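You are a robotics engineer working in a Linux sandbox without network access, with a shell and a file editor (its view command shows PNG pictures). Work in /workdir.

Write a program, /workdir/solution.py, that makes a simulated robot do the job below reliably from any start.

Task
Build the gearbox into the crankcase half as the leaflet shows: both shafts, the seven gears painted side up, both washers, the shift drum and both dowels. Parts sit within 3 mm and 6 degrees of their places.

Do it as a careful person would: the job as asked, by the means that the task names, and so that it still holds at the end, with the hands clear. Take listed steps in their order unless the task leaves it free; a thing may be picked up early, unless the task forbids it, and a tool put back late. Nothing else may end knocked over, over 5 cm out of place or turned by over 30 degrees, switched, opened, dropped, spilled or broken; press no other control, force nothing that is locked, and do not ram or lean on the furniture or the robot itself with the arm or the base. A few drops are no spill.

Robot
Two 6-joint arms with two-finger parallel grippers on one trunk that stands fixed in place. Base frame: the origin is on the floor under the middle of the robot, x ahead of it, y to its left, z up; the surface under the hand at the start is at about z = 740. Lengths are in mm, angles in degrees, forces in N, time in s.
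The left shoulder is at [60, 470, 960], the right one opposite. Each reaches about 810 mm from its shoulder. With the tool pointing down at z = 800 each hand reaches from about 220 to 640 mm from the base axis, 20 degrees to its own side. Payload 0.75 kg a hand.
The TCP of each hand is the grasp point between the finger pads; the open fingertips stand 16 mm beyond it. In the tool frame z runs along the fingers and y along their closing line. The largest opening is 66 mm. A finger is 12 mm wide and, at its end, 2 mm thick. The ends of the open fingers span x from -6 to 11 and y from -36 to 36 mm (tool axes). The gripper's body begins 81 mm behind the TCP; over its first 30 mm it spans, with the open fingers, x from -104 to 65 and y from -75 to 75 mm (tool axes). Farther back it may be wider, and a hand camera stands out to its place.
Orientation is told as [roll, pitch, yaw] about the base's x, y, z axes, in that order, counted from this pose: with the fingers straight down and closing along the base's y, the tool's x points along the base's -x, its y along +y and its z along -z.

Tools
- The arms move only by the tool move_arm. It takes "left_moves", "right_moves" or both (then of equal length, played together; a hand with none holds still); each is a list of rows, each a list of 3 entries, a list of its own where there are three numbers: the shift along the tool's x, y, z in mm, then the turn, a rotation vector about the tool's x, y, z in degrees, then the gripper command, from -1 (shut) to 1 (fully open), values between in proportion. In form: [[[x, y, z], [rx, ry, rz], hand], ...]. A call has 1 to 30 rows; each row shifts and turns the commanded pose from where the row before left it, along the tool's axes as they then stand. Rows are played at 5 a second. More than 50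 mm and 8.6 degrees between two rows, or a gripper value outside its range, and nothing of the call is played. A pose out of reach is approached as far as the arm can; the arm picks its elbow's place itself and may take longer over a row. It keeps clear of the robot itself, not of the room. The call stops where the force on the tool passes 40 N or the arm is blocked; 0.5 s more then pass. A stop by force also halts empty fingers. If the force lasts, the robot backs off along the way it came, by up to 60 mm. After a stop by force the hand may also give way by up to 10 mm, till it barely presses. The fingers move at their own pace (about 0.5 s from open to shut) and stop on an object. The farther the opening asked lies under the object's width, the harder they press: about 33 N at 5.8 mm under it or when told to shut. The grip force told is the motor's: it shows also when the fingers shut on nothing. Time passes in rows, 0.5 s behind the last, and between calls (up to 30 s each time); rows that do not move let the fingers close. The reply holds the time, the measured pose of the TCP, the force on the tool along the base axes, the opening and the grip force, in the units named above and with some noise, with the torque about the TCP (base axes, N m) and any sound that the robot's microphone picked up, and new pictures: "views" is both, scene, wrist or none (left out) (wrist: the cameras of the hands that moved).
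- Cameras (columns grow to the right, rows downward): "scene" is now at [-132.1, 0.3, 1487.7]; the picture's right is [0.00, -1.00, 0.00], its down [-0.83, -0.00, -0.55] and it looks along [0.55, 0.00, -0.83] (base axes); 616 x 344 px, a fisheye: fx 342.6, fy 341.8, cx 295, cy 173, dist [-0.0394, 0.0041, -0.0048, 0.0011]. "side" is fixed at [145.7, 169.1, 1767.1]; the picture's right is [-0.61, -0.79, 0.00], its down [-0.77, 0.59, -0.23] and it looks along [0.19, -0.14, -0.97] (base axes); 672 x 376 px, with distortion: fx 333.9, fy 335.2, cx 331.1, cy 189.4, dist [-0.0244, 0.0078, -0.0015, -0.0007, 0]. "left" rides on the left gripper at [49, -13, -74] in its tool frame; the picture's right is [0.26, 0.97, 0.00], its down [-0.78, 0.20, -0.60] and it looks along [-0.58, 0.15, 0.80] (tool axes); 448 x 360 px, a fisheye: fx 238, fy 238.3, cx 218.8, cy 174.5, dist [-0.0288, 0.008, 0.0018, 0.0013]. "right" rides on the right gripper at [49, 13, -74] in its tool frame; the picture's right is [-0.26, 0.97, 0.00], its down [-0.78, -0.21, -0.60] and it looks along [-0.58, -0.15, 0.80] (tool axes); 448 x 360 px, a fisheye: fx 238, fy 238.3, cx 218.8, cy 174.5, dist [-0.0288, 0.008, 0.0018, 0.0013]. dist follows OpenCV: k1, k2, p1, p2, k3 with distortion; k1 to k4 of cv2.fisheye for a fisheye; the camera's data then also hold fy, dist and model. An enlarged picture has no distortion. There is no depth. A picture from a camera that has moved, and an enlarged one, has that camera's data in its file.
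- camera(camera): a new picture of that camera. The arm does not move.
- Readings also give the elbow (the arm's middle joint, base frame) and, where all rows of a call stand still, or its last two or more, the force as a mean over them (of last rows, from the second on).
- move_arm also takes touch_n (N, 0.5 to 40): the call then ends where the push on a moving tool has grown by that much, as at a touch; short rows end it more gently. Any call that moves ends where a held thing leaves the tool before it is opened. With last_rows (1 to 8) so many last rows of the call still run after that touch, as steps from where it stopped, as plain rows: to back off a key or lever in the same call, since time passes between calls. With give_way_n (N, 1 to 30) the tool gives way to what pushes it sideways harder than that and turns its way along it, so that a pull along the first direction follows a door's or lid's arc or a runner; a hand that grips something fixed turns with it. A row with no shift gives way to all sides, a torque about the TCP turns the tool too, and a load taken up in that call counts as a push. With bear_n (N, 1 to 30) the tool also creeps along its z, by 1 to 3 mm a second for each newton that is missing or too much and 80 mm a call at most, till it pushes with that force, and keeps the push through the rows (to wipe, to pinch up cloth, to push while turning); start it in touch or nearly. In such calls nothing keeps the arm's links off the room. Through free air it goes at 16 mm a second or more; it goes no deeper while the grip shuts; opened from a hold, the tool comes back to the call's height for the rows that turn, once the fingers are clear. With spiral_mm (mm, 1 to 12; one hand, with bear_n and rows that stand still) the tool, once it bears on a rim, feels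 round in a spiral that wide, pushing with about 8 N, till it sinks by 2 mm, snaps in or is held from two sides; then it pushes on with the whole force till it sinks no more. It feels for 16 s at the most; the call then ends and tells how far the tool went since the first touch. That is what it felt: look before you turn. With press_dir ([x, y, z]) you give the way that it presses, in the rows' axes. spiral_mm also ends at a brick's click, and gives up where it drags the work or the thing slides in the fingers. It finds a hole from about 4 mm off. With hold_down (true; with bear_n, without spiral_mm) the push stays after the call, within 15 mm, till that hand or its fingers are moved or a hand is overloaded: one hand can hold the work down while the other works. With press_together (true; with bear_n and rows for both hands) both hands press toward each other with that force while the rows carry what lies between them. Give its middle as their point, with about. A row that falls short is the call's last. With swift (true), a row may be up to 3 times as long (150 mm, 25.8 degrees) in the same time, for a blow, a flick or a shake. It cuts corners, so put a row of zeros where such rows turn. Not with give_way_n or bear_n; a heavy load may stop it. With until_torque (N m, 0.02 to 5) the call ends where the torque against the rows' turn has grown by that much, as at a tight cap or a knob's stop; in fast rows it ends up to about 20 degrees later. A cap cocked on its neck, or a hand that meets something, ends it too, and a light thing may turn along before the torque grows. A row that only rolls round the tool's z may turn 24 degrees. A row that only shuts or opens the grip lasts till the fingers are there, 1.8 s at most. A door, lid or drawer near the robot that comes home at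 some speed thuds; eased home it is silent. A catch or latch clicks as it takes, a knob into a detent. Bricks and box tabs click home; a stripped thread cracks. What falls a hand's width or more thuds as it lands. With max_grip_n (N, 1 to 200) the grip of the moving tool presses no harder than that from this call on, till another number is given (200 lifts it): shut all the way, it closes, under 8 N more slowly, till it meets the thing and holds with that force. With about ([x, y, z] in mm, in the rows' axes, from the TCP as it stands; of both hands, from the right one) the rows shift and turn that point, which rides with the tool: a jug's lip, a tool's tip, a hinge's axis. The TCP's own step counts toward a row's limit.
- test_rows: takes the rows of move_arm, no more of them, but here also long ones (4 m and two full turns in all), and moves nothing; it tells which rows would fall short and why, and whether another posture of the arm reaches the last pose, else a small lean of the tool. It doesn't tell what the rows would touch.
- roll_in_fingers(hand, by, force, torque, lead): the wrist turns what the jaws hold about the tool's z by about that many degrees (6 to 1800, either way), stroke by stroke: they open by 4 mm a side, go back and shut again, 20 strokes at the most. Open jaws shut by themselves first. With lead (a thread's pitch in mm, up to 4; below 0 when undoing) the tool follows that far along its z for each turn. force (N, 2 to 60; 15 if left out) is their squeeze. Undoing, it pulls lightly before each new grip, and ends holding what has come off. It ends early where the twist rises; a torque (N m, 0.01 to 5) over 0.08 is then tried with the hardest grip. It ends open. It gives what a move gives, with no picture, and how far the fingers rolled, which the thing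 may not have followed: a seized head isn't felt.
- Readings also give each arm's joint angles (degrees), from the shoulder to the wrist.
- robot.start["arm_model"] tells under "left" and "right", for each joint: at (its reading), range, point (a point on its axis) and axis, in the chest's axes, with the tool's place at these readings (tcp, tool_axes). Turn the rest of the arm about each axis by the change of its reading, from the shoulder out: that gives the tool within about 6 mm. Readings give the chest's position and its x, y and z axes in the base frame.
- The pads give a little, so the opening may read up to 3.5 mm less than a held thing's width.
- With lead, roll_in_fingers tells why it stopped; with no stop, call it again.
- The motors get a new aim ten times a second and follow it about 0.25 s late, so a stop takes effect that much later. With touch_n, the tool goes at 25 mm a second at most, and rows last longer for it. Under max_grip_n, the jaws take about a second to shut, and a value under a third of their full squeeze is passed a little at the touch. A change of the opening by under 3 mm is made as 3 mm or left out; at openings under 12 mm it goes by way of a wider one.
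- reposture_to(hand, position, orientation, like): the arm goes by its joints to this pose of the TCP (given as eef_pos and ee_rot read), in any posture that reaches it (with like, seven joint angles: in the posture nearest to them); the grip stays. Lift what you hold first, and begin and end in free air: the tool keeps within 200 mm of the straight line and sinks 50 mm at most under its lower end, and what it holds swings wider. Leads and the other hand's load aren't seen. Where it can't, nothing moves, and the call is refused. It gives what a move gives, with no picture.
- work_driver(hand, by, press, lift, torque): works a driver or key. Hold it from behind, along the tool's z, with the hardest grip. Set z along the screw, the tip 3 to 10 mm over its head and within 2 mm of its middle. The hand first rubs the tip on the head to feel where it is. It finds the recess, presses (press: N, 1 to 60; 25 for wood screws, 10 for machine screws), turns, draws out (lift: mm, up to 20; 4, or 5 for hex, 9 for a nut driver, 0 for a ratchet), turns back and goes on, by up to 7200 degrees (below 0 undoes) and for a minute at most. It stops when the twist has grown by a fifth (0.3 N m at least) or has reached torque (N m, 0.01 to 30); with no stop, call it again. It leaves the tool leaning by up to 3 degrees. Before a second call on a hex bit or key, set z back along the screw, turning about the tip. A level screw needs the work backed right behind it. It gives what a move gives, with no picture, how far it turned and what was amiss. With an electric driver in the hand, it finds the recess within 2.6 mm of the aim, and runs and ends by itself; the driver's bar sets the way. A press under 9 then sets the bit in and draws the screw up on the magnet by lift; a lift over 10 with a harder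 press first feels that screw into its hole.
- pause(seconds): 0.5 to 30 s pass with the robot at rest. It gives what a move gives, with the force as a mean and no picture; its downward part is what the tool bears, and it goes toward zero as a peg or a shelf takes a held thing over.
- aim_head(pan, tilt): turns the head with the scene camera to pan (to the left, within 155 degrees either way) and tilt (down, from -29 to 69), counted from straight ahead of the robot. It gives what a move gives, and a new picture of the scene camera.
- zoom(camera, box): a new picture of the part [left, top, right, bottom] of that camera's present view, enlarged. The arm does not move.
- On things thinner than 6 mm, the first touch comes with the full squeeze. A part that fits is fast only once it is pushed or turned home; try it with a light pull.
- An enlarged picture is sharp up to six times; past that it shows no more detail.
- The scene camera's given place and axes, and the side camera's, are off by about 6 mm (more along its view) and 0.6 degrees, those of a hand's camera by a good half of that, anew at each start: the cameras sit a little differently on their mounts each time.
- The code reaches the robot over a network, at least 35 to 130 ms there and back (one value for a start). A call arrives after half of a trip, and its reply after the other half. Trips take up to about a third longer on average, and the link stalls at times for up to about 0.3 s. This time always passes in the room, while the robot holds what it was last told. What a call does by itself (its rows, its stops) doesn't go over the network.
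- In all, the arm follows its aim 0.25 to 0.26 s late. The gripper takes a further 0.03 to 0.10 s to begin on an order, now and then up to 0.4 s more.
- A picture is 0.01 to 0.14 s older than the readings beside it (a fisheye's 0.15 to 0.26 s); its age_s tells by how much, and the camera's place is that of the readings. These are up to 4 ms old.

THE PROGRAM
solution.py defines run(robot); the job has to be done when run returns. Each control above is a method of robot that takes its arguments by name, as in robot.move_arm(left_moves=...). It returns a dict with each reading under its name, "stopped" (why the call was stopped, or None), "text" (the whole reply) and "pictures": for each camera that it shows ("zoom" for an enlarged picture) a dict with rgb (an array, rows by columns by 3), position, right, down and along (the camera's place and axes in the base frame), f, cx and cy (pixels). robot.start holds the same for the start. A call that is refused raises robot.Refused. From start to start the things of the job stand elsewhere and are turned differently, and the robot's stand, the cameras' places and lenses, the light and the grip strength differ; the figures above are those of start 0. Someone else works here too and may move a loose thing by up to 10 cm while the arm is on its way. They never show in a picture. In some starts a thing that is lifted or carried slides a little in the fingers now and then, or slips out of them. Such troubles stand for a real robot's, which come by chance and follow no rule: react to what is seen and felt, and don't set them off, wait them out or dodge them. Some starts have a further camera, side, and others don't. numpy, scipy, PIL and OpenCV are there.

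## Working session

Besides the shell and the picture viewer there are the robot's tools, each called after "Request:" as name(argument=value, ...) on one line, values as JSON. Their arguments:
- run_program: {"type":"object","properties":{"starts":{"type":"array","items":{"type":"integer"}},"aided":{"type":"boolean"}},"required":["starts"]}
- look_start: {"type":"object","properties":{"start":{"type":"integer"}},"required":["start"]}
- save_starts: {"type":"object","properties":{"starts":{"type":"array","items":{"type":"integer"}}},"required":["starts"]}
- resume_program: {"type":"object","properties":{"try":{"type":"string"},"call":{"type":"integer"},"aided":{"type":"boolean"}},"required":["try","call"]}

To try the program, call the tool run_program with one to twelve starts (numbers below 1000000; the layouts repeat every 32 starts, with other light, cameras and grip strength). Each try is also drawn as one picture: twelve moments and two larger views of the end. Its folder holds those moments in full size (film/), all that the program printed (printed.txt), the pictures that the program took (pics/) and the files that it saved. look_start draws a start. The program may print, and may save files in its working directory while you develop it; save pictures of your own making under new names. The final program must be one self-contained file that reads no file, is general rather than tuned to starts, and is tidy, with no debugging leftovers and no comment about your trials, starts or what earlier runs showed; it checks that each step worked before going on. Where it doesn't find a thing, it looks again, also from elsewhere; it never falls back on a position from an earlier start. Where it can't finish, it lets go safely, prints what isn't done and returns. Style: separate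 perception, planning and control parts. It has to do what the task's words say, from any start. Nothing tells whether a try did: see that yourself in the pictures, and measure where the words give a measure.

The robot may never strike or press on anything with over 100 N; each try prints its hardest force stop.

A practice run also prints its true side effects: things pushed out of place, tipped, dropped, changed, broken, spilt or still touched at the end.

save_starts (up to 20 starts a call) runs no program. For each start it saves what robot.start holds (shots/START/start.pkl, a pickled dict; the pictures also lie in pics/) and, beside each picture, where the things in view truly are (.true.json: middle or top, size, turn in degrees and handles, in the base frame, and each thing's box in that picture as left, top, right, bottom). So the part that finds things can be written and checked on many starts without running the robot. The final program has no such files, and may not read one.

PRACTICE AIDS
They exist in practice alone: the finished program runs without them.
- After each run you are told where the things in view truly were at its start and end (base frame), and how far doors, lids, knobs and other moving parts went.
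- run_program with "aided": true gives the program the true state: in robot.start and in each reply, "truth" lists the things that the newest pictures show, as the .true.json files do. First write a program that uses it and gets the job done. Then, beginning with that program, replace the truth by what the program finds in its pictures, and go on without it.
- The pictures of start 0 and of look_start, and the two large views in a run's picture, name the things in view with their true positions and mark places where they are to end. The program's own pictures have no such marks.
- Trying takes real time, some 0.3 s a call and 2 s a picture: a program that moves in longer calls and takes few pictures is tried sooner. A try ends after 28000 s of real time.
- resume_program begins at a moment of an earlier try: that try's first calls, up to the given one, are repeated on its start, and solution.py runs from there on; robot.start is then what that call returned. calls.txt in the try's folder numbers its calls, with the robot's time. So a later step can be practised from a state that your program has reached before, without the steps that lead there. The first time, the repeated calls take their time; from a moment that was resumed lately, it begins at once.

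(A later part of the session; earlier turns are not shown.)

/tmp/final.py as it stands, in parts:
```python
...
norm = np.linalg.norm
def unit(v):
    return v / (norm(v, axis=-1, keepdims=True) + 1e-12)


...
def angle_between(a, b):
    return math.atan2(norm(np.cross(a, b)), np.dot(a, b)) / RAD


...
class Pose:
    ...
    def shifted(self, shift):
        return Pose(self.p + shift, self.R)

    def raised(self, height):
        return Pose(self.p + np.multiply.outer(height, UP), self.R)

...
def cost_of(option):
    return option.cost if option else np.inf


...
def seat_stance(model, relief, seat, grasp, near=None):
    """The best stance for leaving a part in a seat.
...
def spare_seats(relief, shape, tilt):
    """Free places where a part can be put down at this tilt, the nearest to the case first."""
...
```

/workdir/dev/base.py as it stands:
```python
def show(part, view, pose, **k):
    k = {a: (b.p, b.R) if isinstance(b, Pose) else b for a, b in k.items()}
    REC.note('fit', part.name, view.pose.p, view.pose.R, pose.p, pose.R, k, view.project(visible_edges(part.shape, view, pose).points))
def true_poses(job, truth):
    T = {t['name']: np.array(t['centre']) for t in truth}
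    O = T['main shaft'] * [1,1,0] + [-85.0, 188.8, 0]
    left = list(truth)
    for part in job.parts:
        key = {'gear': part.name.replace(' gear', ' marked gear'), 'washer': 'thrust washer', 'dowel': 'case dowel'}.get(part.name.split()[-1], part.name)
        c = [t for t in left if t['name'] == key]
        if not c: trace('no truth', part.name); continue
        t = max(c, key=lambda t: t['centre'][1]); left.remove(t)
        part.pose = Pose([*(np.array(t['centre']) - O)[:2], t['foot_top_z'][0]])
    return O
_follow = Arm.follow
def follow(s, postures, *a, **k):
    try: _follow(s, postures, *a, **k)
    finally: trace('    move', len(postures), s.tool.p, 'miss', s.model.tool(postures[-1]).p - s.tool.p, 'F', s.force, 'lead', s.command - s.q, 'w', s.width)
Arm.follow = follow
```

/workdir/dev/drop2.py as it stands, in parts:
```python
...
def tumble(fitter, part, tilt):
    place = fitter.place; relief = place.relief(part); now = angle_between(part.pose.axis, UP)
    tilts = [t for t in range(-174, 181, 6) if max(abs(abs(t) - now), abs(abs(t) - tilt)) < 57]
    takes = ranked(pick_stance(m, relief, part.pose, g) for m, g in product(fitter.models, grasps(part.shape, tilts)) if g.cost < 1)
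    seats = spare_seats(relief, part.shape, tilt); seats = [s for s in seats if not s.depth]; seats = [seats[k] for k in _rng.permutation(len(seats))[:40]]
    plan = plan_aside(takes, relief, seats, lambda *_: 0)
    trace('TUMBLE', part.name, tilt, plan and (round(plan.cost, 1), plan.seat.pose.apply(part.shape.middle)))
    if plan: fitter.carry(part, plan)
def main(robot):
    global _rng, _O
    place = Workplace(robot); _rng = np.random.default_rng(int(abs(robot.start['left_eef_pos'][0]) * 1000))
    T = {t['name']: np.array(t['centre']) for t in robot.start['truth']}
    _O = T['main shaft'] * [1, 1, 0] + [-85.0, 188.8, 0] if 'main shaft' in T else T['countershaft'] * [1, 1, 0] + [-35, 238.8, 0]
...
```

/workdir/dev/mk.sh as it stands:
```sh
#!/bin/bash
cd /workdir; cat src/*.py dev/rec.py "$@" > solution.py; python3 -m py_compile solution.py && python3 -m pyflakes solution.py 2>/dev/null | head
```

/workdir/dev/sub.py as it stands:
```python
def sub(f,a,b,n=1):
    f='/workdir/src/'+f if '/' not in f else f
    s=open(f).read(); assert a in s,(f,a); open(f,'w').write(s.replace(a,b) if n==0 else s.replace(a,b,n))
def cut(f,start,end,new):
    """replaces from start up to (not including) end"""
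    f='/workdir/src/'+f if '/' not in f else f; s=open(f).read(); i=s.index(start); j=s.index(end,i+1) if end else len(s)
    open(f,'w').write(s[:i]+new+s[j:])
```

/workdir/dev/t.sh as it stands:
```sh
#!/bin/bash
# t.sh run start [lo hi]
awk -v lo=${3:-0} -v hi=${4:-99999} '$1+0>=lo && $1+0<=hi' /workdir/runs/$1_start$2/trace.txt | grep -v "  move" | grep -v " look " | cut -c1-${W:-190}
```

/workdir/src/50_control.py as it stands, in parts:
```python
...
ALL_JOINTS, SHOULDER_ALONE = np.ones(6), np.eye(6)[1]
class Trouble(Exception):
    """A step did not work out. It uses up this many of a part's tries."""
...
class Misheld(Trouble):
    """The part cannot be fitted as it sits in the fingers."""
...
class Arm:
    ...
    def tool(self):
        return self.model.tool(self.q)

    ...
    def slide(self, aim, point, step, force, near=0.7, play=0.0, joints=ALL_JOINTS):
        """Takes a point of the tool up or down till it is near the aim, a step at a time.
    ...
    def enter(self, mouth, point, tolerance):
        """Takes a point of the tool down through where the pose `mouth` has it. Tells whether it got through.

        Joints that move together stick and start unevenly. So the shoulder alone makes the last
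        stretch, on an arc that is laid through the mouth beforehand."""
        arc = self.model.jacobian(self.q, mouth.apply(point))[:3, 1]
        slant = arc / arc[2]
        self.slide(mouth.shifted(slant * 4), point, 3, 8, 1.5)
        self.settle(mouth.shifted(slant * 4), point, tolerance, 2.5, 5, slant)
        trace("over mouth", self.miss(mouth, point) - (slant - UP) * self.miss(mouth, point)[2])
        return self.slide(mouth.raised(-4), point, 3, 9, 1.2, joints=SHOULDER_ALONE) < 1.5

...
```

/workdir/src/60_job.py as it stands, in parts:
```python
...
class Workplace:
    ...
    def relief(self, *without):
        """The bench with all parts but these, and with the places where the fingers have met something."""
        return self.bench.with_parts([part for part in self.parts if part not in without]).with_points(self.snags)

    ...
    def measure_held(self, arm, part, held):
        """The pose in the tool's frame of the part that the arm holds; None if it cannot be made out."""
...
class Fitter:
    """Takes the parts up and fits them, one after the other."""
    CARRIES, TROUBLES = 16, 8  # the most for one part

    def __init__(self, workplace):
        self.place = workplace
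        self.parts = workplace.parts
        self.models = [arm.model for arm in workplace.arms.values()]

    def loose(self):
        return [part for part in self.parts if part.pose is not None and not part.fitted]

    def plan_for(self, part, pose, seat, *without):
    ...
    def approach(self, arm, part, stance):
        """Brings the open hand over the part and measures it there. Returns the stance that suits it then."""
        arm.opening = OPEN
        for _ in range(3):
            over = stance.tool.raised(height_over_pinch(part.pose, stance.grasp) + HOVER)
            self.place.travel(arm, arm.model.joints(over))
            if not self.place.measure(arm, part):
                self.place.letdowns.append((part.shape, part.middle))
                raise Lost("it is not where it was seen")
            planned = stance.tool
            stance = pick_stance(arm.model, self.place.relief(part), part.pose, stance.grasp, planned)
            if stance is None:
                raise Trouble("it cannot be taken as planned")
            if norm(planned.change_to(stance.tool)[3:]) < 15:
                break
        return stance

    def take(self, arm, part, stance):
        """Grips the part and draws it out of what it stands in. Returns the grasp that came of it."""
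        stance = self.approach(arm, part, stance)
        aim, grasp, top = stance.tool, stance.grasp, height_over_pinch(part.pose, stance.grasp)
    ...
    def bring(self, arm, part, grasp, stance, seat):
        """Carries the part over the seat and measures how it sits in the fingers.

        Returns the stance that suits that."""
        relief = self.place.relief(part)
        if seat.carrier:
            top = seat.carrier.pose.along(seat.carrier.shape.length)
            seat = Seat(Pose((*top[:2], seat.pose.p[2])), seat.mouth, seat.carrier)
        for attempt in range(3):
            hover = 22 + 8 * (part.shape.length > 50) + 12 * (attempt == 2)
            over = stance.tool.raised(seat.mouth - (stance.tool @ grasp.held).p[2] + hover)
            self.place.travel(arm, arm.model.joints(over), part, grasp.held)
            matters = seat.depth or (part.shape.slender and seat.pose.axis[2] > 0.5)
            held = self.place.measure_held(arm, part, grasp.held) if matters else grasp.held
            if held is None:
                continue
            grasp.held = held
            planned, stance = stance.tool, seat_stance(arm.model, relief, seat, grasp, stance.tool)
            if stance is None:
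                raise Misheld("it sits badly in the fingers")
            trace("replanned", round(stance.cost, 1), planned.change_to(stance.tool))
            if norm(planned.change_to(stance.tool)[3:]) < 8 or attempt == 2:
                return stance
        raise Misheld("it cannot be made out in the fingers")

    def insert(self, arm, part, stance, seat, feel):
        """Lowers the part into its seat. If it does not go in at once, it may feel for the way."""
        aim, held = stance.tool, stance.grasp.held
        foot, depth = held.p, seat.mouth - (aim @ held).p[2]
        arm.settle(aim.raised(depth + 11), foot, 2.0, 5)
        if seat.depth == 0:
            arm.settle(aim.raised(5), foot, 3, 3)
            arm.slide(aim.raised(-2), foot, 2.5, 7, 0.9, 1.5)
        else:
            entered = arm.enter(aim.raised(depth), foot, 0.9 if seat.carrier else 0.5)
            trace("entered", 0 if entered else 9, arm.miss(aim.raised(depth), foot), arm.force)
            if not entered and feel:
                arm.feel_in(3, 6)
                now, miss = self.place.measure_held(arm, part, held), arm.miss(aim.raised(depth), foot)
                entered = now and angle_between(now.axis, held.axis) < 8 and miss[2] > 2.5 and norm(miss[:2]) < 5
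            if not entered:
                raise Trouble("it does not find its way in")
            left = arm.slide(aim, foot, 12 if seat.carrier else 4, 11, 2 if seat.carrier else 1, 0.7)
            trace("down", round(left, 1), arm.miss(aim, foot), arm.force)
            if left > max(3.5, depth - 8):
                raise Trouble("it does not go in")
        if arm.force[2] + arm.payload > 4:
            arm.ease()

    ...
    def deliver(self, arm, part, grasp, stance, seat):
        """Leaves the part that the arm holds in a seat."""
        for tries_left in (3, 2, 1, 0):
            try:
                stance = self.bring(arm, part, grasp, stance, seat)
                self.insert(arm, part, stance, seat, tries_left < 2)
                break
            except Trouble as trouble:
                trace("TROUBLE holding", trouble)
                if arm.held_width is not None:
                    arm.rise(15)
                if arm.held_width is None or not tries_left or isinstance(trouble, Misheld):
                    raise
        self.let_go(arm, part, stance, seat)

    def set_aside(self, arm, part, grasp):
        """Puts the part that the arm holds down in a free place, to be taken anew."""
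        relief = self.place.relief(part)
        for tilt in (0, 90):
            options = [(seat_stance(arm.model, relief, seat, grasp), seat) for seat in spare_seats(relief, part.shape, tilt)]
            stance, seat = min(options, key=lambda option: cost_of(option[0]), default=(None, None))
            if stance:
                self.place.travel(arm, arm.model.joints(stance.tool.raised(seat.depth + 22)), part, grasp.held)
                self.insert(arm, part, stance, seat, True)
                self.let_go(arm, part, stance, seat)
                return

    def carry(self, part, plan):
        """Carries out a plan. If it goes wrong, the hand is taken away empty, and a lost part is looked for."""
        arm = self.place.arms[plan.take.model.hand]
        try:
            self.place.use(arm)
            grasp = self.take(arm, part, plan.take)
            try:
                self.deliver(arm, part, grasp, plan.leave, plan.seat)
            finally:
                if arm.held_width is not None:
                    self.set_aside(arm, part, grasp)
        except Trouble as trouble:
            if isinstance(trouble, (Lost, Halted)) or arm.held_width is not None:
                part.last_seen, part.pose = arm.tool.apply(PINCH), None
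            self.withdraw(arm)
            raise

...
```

```bash
cd /workdir; python3 - <<'E'
import sys; sys.path.insert(0,'dev')
from sub import *
sub('50_control.py','''        Joints that move together stick and start unevenly. So the shoulder alone makes the last
        stretch, on an arc that is laid through the mouth beforehand."""''','''        Joints that move together stick and start unevenly. So the shoulder alone makes the last
        stretch, in one stride, on an arc that is laid through the mouth beforehand."""''')
sub('50_control.py','tolerance, 2.5, 5, slant)','tolerance, 2.5, 8, slant)')
sub('50_control.py','return self.slide(mouth.raised(-4), point, 3, 9, 1.2, joints=SHOULDER_ALONE) < 1.5','return self.slide(mouth.raised(-5), point, 10, 9, 2.2, joints=SHOULDER_ALONE) < 2.5')
sub('60_job.py','''    CARRIES, TROUBLES = 16, 8  # the most for one part
''','''    CARRIES, TROUBLES = 16, 8  # the most for one part
    ENTRIES = ((0, False), (0, False), (1.7, False), (-1.7, False), (0, True), (0, True))  # shift of aim, feeling round
''')
sub('60_job.py','''        relief = self.place.relief(part)
        if seat.carrier:
            top''','''        relief, final = self.place.relief(part), seat is part.seat
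        if seat.carrier:
            top''')
sub('60_job.py','''                return stance
        raise Misheld("it cannot be made out in the fingers")
''','''                return stance
        if final:
            raise Misheld("it cannot be made out in the fingers")
        return stance
''')
sub('60_job.py','''    def insert(self, arm, part, stance, seat, feel):
        """Lowers the part into its seat. If it does not go in at once, it may feel for the way."""
        aim, held = stance.tool, stance.grasp.held
''','''    def insert(self, arm, part, stance, seat, shift, feel):
        """Lowers the part into its seat. If it does not go in at once, it may feel for the way.

        The aim is shifted along the tool's x, the way in which the camera is least sure of the part."""
        aim, held = stance.tool.shifted(unit(stance.tool.R[:, 0] * [1, 1, 0]) * shift), stance.grasp.held
''')
sub('60_job.py','''        for tries_left in (3, 2, 1, 0):
            try:
                stance = self.bring(arm, part, grasp, stance, seat)
                self.insert(arm, part, stance, seat, tries_left < 2)
''','''        for attempt, entry in enumerate(self.ENTRIES, 1):
            try:
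                stance = self.bring(arm, part, grasp, stance, seat)
                self.insert(arm, part, stance, seat, *entry)
''')
sub('60_job.py','if arm.held_width is None or not tries_left or isinstance(trouble, Misheld):','if arm.held_width is None or attempt == len(self.ENTRIES) or isinstance(trouble, Misheld):')
cut('60_job.py','''            options = [(seat_stance(arm.model, relief, seat, grasp), seat) for seat in spare_seats''','''    def carry(self, part, plan):''','''            seats = spare_seats(relief, part.shape, tilt)
            options = [(seat_stance(arm.model, relief, seat, grasp), seat) for seat in seats]
            stance, seat = min(options, key=lambda option: cost_of(option[0]), default=(None, None))
            if stance:
                self.deliver(arm, part, grasp, stance, seat)
                return

''')
E
W=170 dev/t.sh 025 67 600 835 | grep -v sighting | head -70; W=170 dev/t.sh 025 72 | grep -B4 -A4 "cannot be taken";  W=170 dev/t.sh 025 73 | grep -B4 -A4 "cannot be taken"; W=170 dev/t.sh 025 73 | grep -B4 -A4 "holding it sits"
```

```text
 602 seated left dowel 47 75 0.56 [ 0.97 -0.14 -2.93] [0.02 0.01 1.  ]
 602 plan right dowel left 0.5 0.2 lean 14 14 17 0.0 
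 605 measure right dowel 67 98 105 113 0.87 [119.57  31.23 740.93] [-0. -0.  1.] moved [-0.79  0.75  0.91]
 610 at part 0.7 [-1.45  0.83 -0.75] [-4.   2.8  2.5]
 611 gripped 8.4 [-1.55  0.93 -0.55] [-2.6  2.1  2.3]
 615 held right dowel 96 107 shift [ 0.48  0.09 -0.96] turn [-0.1  -0.36  0.02] w 8.7
 615 replanned 0.2 [ 1.59 -1.64 -0.28  0.37  0.51 -0.  ]
 624 over mouth [-0.93  0.63 -4.14]
 629 entered 9 [-1.86  2.04 -0.73] [-3.9  4.2  9.9]
 629 TROUBLE holding it does not find its way in
 633 held right dowel 95 109 shift [-0.02  0.02 -0.02] turn [ 0.05  0.03 -0.01] w 8.7
 633 replanned 0.2 [-0.05 -0.01 -0.02  0.01 -0.05  0.  ]
 640 over mouth [-0.25 -0.01 -5.57]
 647 entered 9 [-2.32  3.15 -0.56] [-8.2 10.8 10.6]
 647 TROUBLE holding it does not find its way in
 651 held right dowel 96 112 shift [ 0.24 -0.08 -0.09] turn [-0.08  0.72  0.02] w 8.7
 651 replanned 0.2 [ 0.02  0.16 -0.01 -0.57 -0.45  0.  ]
 659 over mouth [ 0.22 -0.17 -3.02]
 662 entered 9 [-0.84  1.36 -0.38] [-2.5  2.3 10.2]
 663 felt [ -66.7  -113.81  824.36] ['time_s: 1233.1', 'the left tool went since the first touch: [-0.6, -0.4, -6.6]']
 665 anchored [ -66.91 -113.51  824.26]
 667 held right dowel 90 108 shift [-1.53 -0.01 -6.4 ] turn [ 0.34 -2.51 -0.08] w 8.7
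 671 down 1.9 [-0.3   1.42 -1.86] [ 1.4 -3.4 12.5]
 677 seated right dowel 21 93 0.31 [-0.48  0.2  -1.26] [-0.01  0.    1.  ]
 679 TROUBLE right dowel it is not in its seat
 682 inspected right dowel [ -68.2  -111.11  804.2 ] 0.4 [ -68.71 -108.23  807.15] [-0.22  0.97 -0.  ]
 682 comb [-103.   -130.    759.84] 485 225
 685 comb [ 11.71 -64.71 787.16] 84 51
 688 comb [ 12.53 -56.58 789.84] 59 38
 695 inspected right dowel [ -68.78 -106.78  807.15] 0.39 [ -68.48 -109.28  807.16] [-0.23  0.97  0.  ]
 695 comb [ 12.14 -56.76 789.78] 57 37
 701 inspected right dowel [-71.27 -40.17 807.16] 0.34 [-83.44 -35.2  812.21] [-0. -0.  1.]
 713 inspected right dowel [-67.34 101.58 814.  ] 0.39 [-66.69 106.99 807.16] [0.29 0.96 0.  ]
 713 comb [105.72 -23.21 756.77] 234 109
 719 inspected right dowel [ 79.62 -51.33 807.15] 0.19 [ 70.86 -51.59 806.35] [0.95 0.07 0.3 ]
 719 comb [ 54.71 130.29 764.09] 97 35
 725 inspected right dowel [ 79.57 130.6  769.  ] 0.0 [ 79.57 130.6  769.  ] [-0. -0.  1.]
 725 comb [ 107.71 -227.86  752.  ] 65 28
 732 inspected right dowel [ 120.4  -162.71  744.96] 0.1 [ 116.25 -166.72  750.  ] [-0. -0.  1.]
 732 comb [-200.14 -395.71  752.  ] 28 7
 736 comb [-133.   -260.    752.74] 2622 225
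 740 comb [-133.    -40.    759.18] 2237 225
 743 comb [-133.    170.    752.84] 1711 225
 746 comb [ 67.   100.   770.99] 1263 225
 752 inspected right dowel [ 19.95  72.75 789.97] 0.27 [ 14.55  71.72 789.95] [-0.47  0.88  0.  ]
 755 inspected right dowel [ 81.8  131.54 769.01] 0.0 [ 81.8  131.54 769.01] [0. 0. 1.]
 755 comb [ 137.19 -222.38  756.8 ] 767 206
 761 comb [117.66 247.17 752.  ] 440 152
 767 comb [-11.31  16.75 793.44] 247 77
 770 comb [ 21.09 -61.21 788.94] 170 66
 776 inspected right dowel [-68.74  38.78 807.15] 0.34 [-76.75  35.2  805.84] [-0.01  0.9   0.43]
 776 plan right dowel right 1.9 2.4 lean 42 48 17 0.0 
 782 measure right dowel 46 98 51 113 0.58 [ -71.21 -101.49  807.17] [ 0.26 -0.96  0.  ] moved [-0.26 -3.01  0.02]
 787 at part -0.5 [1.51 0.92 0.45] [-5.2 -3.6  1.8]
 788 gripped 0.0 [-0.11  0.85 -0.1 ] [-2.8 -2.5  3.1]
 791 TROUBLE right dowel the fingers did not close on it
 794 inspected right dowel [ -68.2  -111.11  804.2 ] 0.59 [ -71.92 -104.91  806.43] [ 0.97 -0.21  0.12]
 794 plan right dowel left 3.7 3.2 lean 41 56 17 0.0 
 801 measure right dowel 44 64 43 63 0.71 [ -63.43 -107.87  807.65] [-0.98  0.13 -0.13] moved [-1.2  -0.81  0.02]
 807 at part -0.9 [-0.4   0.15  0.89] [-0.8  2.   3.7]
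 808 gripped 8.4 [ 0.59 -0.42  1.94] [-2.1  6.3  2. ]
 812 held right dowel 49 60 shift [ 1.18  0.24 -0.35] turn [-0.15 -5.58  0.23] w 8.4
 812 replanned 2.9 [ 0.68  0.19  1.75 -2.07  3.8  -0.01]
 819 over mouth [ 0.24 -0.26 -4.99]
 824 entered 0 [ 0.34 -0.02  4.42] [-0.5  2.9  3.7]
 825 down 0.7 [ 0.58 -0.34 -0.69] [-4.4 10.9  3.3]
 830 seated right dowel 74 95 0.74 [-0.28  0.32  0.49] [-0. -0.  1.]
 206 down 1.3 [ 0.81 -0.44 -1.35] [0.  0.9 3.4]
 212 seated red gear 38 38 0.47 [-0.57  0.31  0.5 ] [-0.  0.  1.]
 212 plan yellow gear left 1.3 1.2 lean 32 32 8 0.0 ('via', array([-108.,  215.,  740.]))
 218 measure yellow gear 68 84 145 183 0.76 [103.29 185.62 738.41] [ 0. -0.  1.] moved [-0.17  1.47 -1.65]
 220 TROUBLE yellow gear it cannot be taken as planned
 220 plan yellow gear left 1.3 1.2 lean 32 32 12 0.0 ('via', array([-108.,  215.,  740.]))
 223 measure yellow gear 65 84 141 183 0.75 [103.46 185.42 738.4 ] [-0. -0.  1.] moved [ 0.18 -0.21 -0.01]
 229 at part -3.2 [ 0.78 -0.66  3.23] [ 18.8 -13.   -5.5]
 230 gripped 47.9 [ 0.92 -1.19  2.81] [ 9.2 -6.9 -0.3]
 635 down 1.2 [ 0.34  1.09 -1.23] [2.7 3.8 4.6]
 641 seated main shaft's washer 38 38 0.47 [-0.66 -0.01  1.09] [-0.01 -0.    1.  ]
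 641 plan countershaft's washer right 0.1 2.7 lean 0 14 1 0.0 
 644 measure countershaft's washer 82 87 63 87 0.83 [-154.88 -165.81  739.76] [0. 0. 1.] moved [-0.98  0.77 -0.29]
 646 TROUBLE countershaft's washer it cannot be taken as planned
 646 plan countershaft's washer right 2.1 1.8 lean 7 14 1 0.0 
 649 measure countershaft's washer 81 84 59 85 0.8 [-154.82 -165.64  739.81] [0. 0. 1.] moved [0.05 0.17 0.05]
 657 at part 0.8 [ 0.52  1.23 -0.87] [3.7 2.5 1.5]
 658 gripped 26.2 [ 0.5   1.3  -0.99] [0.7 1.3 0.1]
 753 measure right dowel 51 98 101 113 0.85 [ 121.04 -135.34  740.81] [-0. -0.  1.] moved [ 0.05 -0.14  0.78]
 764 at part -10.2 [ 3.17  4.42 10.23] [-17.  -10.1   4.9]
 765 gripped 8.6 [ 4.9   2.75 10.55] [-6.2 -3.7  7.9]
 769 held right dowel 41 46 shift [-0.    0.06 -0.04] turn [-0.23  0.46  0.07] w 8.6
 769 TROUBLE holding it sits badly in the fingers
 785 TROUBLE right dowel it sits badly in the fingers
 785 plan right dowel right 0.0 0.0 lean 0 0 17 0.0 
 788 measure right dowel 59 75 84 89 0.9 [-150.92  -84.    740.7 ] [ 0. -0.  1.] moved [1.08 1.   0.7 ]
 792 at part -0.3 [-0.22 -0.41  0.3 ] [1.9 3.3 3.1]
```

```bash
cd /workdir; awk '$1+0>=748 && $1+0<=770' runs/025_start73/trace.txt | cut -c1-175; grep -h "at part" runs/02[45]*/trace.txt | awk '{print $4}' | sort -n | awk '{a[NR]=$1} END{print NR, a[1],a[2],a[3],a[4],a[5],a[6],a[int(NR*.1)],a[int(NR/2)],a[NR-3],a[NR-2],a[NR-1],a[NR]}'
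```

```text
 748     move 3 [-203.69  493.6  1043.92] miss [-0.97  0.36 -0.73] F [8.4 0.9 2.9] lead [-0.3  -1.05 -0.04 -0.12  0.27  0.07] w 66.0
 751     move 4 [ 120.49 -136.01  813.63] miss [-0.21 -0.48 -2.39] F [5.7 3.3 3.4] lead [-0.08 -0.22 -0.55  0.26  0.12 -0.4 ] w 66.0
 752 look right 12 14 [-2.67  7.41 -5.32 -0.4  -0.92 -0.56]
 753 measure right dowel 51 98 101 113 0.85 [ 121.04 -135.34  740.81] [-0. -0.  1.] moved [ 0.05 -0.14  0.78]
 754     move 1 [ 118.16 -137.11  790.19] miss [1.74 0.26 0.18] F [-2.6 -2.1  2.7] lead [-0.01  0.18 -1.59  0.05  0.65 -0.1 ] w 24.0
 755     move 1 [ 119.01 -137.62  788.16] miss [1.21 1.   1.98] F [-19.2 -11.    1. ] lead [-0.12 -0.13 -1.61 -0.13  0.51  0.16] w 24.0
 756     move 1 [ 118.84 -137.07  776.03] miss [ 1.3   0.42 -0.53] F [-15.1 -10.    3. ] lead [ 0.09  0.12 -1.8   0.01  0.08 -0.19] w 24.0
 757     move 1 [ 119.53 -136.23  775.16] miss [ 0.72 -0.31  0.91] F [-17.8 -10.7   2.9] lead [-0.13 -0.03 -1.74 -0.05  0.39  0.18] w 24.0
 758     move 1 [ 121.63 -135.98  771.16] miss [-1.38 -0.56 -0.01] F [-18.7 -11.2   1.8] lead [-0.14 -0.44 -0.86  0.15 -0.17 -0.24] w 24.0
 759     move 1 [ 122.3  -134.48  773.05] miss [-2.04 -2.06 -4.05] F [-7.3 -4.5 -2.7] lead [ 0.01 -2.48 -0.18  0.07 -0.3  -0.37] w 24.0
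 760     move 1 [ 122.65 -135.69  771.99] miss [-2.41 -0.91 -2.92] F [17.3 10.8 -2.8] lead [-0.07 -2.35 -0.25 -0.18 -0.06  0.04] w 24.0
 761     move 1 [ 122.08 -136.22  771.07] miss [-1.83 -0.42 -2.07] F [ 2.9  1.3 -2.5] lead [ 0.12 -2.29  0.19 -0.08 -0.38 -0.22] w 24.0
 762     move 1 [ 122.02 -136.58  770.87] miss [-1.74 -0.02 -1.87] F [ 8.7  4.4 -2.3] lead [ 0.04 -1.9  -0.06  0.15  0.05 -0.22] w 24.0
 763     move 1 [ 121.16 -137.19  770.3 ] miss [-0.93  0.67 -1.29] F [ 3.4  2.2 -1.2] lead [ 0.11 -1.6  -0.22 -0.26  0.13 -0.18] w 24.0
 764     move 1 [ 117.23 -140.62  758.81] miss [ 3.01  4.16 10.2 ] F [-17.  -10.1   4.9] lead [ 0.07  0.05 -0.6  -0.05  0.14 -0.03] w 23.8
 764 at part -10.2 [ 3.17  4.42 10.23] [-17.  -10.1   4.9]
 765 gripped 8.6 [ 4.9   2.75 10.55] [-6.2 -3.7  7.9]
 767     move 13 [ -67.08 -110.45  841.43] miss [-2.12 -1.66  0.23] F [ 9.1  8.9 -2.3] lead [ 0.17 -2.59  0.3  -0.05 -0.41  0.16] w 8.6
 768 look right 71 77 [ 4.17 -1.06 -0.15  0.68  1.79  0.42]
 769 held right dowel 41 46 shift [-0.    0.06 -0.04] turn [-0.23  0.46  0.07] w 8.6
 769 TROUBLE holding it sits badly in the fingers
 770     move 2 [ -67.99 -110.43  853.57] miss [1.4  0.15 3.04] F [-1.4 -0.9 -5.6] lead [-0.09 -2.59 -0.81  0.25  0.33 -0.52] w 8.6
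270 -10.2 -4.7 -4.6 -4.4 -4.3 -3.5 -1.3 -0.2 0.9 0.9 0.9 1.2
```

```bash
cd /workdir; grep -n "def insert" -A32 src/60_job.py
```

```text
406:    def insert(self, arm, part, stance, seat, shift, feel):
407-        """Lowers the part into its seat. If it does not go in at once, it may feel for the way.
408-
409-        The aim is shifted along the tool's x, the way in which the camera is least sure of the part."""
410-        aim, held = stance.tool.shifted(unit(stance.tool.R[:, 0] * [1, 1, 0]) * shift), stance.grasp.held
411-        foot, depth = held.p, seat.mouth - (aim @ held).p[2]
412-        arm.settle(aim.raised(depth + 11), foot, 2.0, 5)
413-        if seat.depth == 0:
414-            arm.settle(aim.raised(5), foot, 3, 3)
415-            arm.slide(aim.raised(-2), foot, 2.5, 7, 0.9, 1.5)
416-        else:
417-            entered = arm.enter(aim.raised(depth), foot, 0.9 if seat.carrier else 0.5)
418-            trace("entered", 0 if entered else 9, arm.miss(aim.raised(depth), foot), arm.force)
419-            if not entered and feel:
420-                arm.feel_in(3, 6)
421-                now, miss = self.place.measure_held(arm, part, held), arm.miss(aim.raised(depth), foot)
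422-                entered = now and angle_between(now.axis, held.axis) < 8 and miss[2] > 2.5 and norm(miss[:2]) < 5
423-            if not entered:
424-                raise Trouble("it does not find its way in")
425-            left = arm.slide(aim, foot, 12 if seat.carrier else 4, 11, 2 if seat.carrier else 1, 0.7)
426-            trace("down", round(left, 1), arm.miss(aim, foot), arm.force)
427-            if left > max(3.5, depth - 8):
428-                raise Trouble("it does not go in")
429-        if arm.force[2] + arm.payload > 4:
430-            arm.ease()
431-
432-    def let_go(self, arm, part, stance, seat):
433-        """Opens the hand, draws it off, and looks whether the part has stayed in its seat."""
434-        arm.grip(stance.opening)
435-        part.pose = seat.pose
436-        top = max(seat.mouth, seat.pose.apply(part.shape.hull)[:, 2].max())
437-        arm.rise(top - arm.tool.apply(PINCH)[2] + 25)
438-        arm.grip(OPEN)
```

```bash
cd /workdir; python3 - <<'E'
import sys; sys.path.insert(0,'dev')
from sub import *
cut('60_job.py','''                now, miss = self.place.measure_held''','''            if not entered:
                raise Trouble("it does not find''','''                now = self.place.measure_held(arm, part, held)
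                if now and angle_between(now.axis, held.axis) < 8:
                    aim, foot = aim.shifted(aim.R @ (foot - now.p)), now.p
                    miss = arm.miss(aim.raised(depth), foot)
                    entered = miss[2] > 2.5 and norm(miss[:2]) < 5
''')
E
dev/mk.sh dev/base.py
```

```text
(no output)
```

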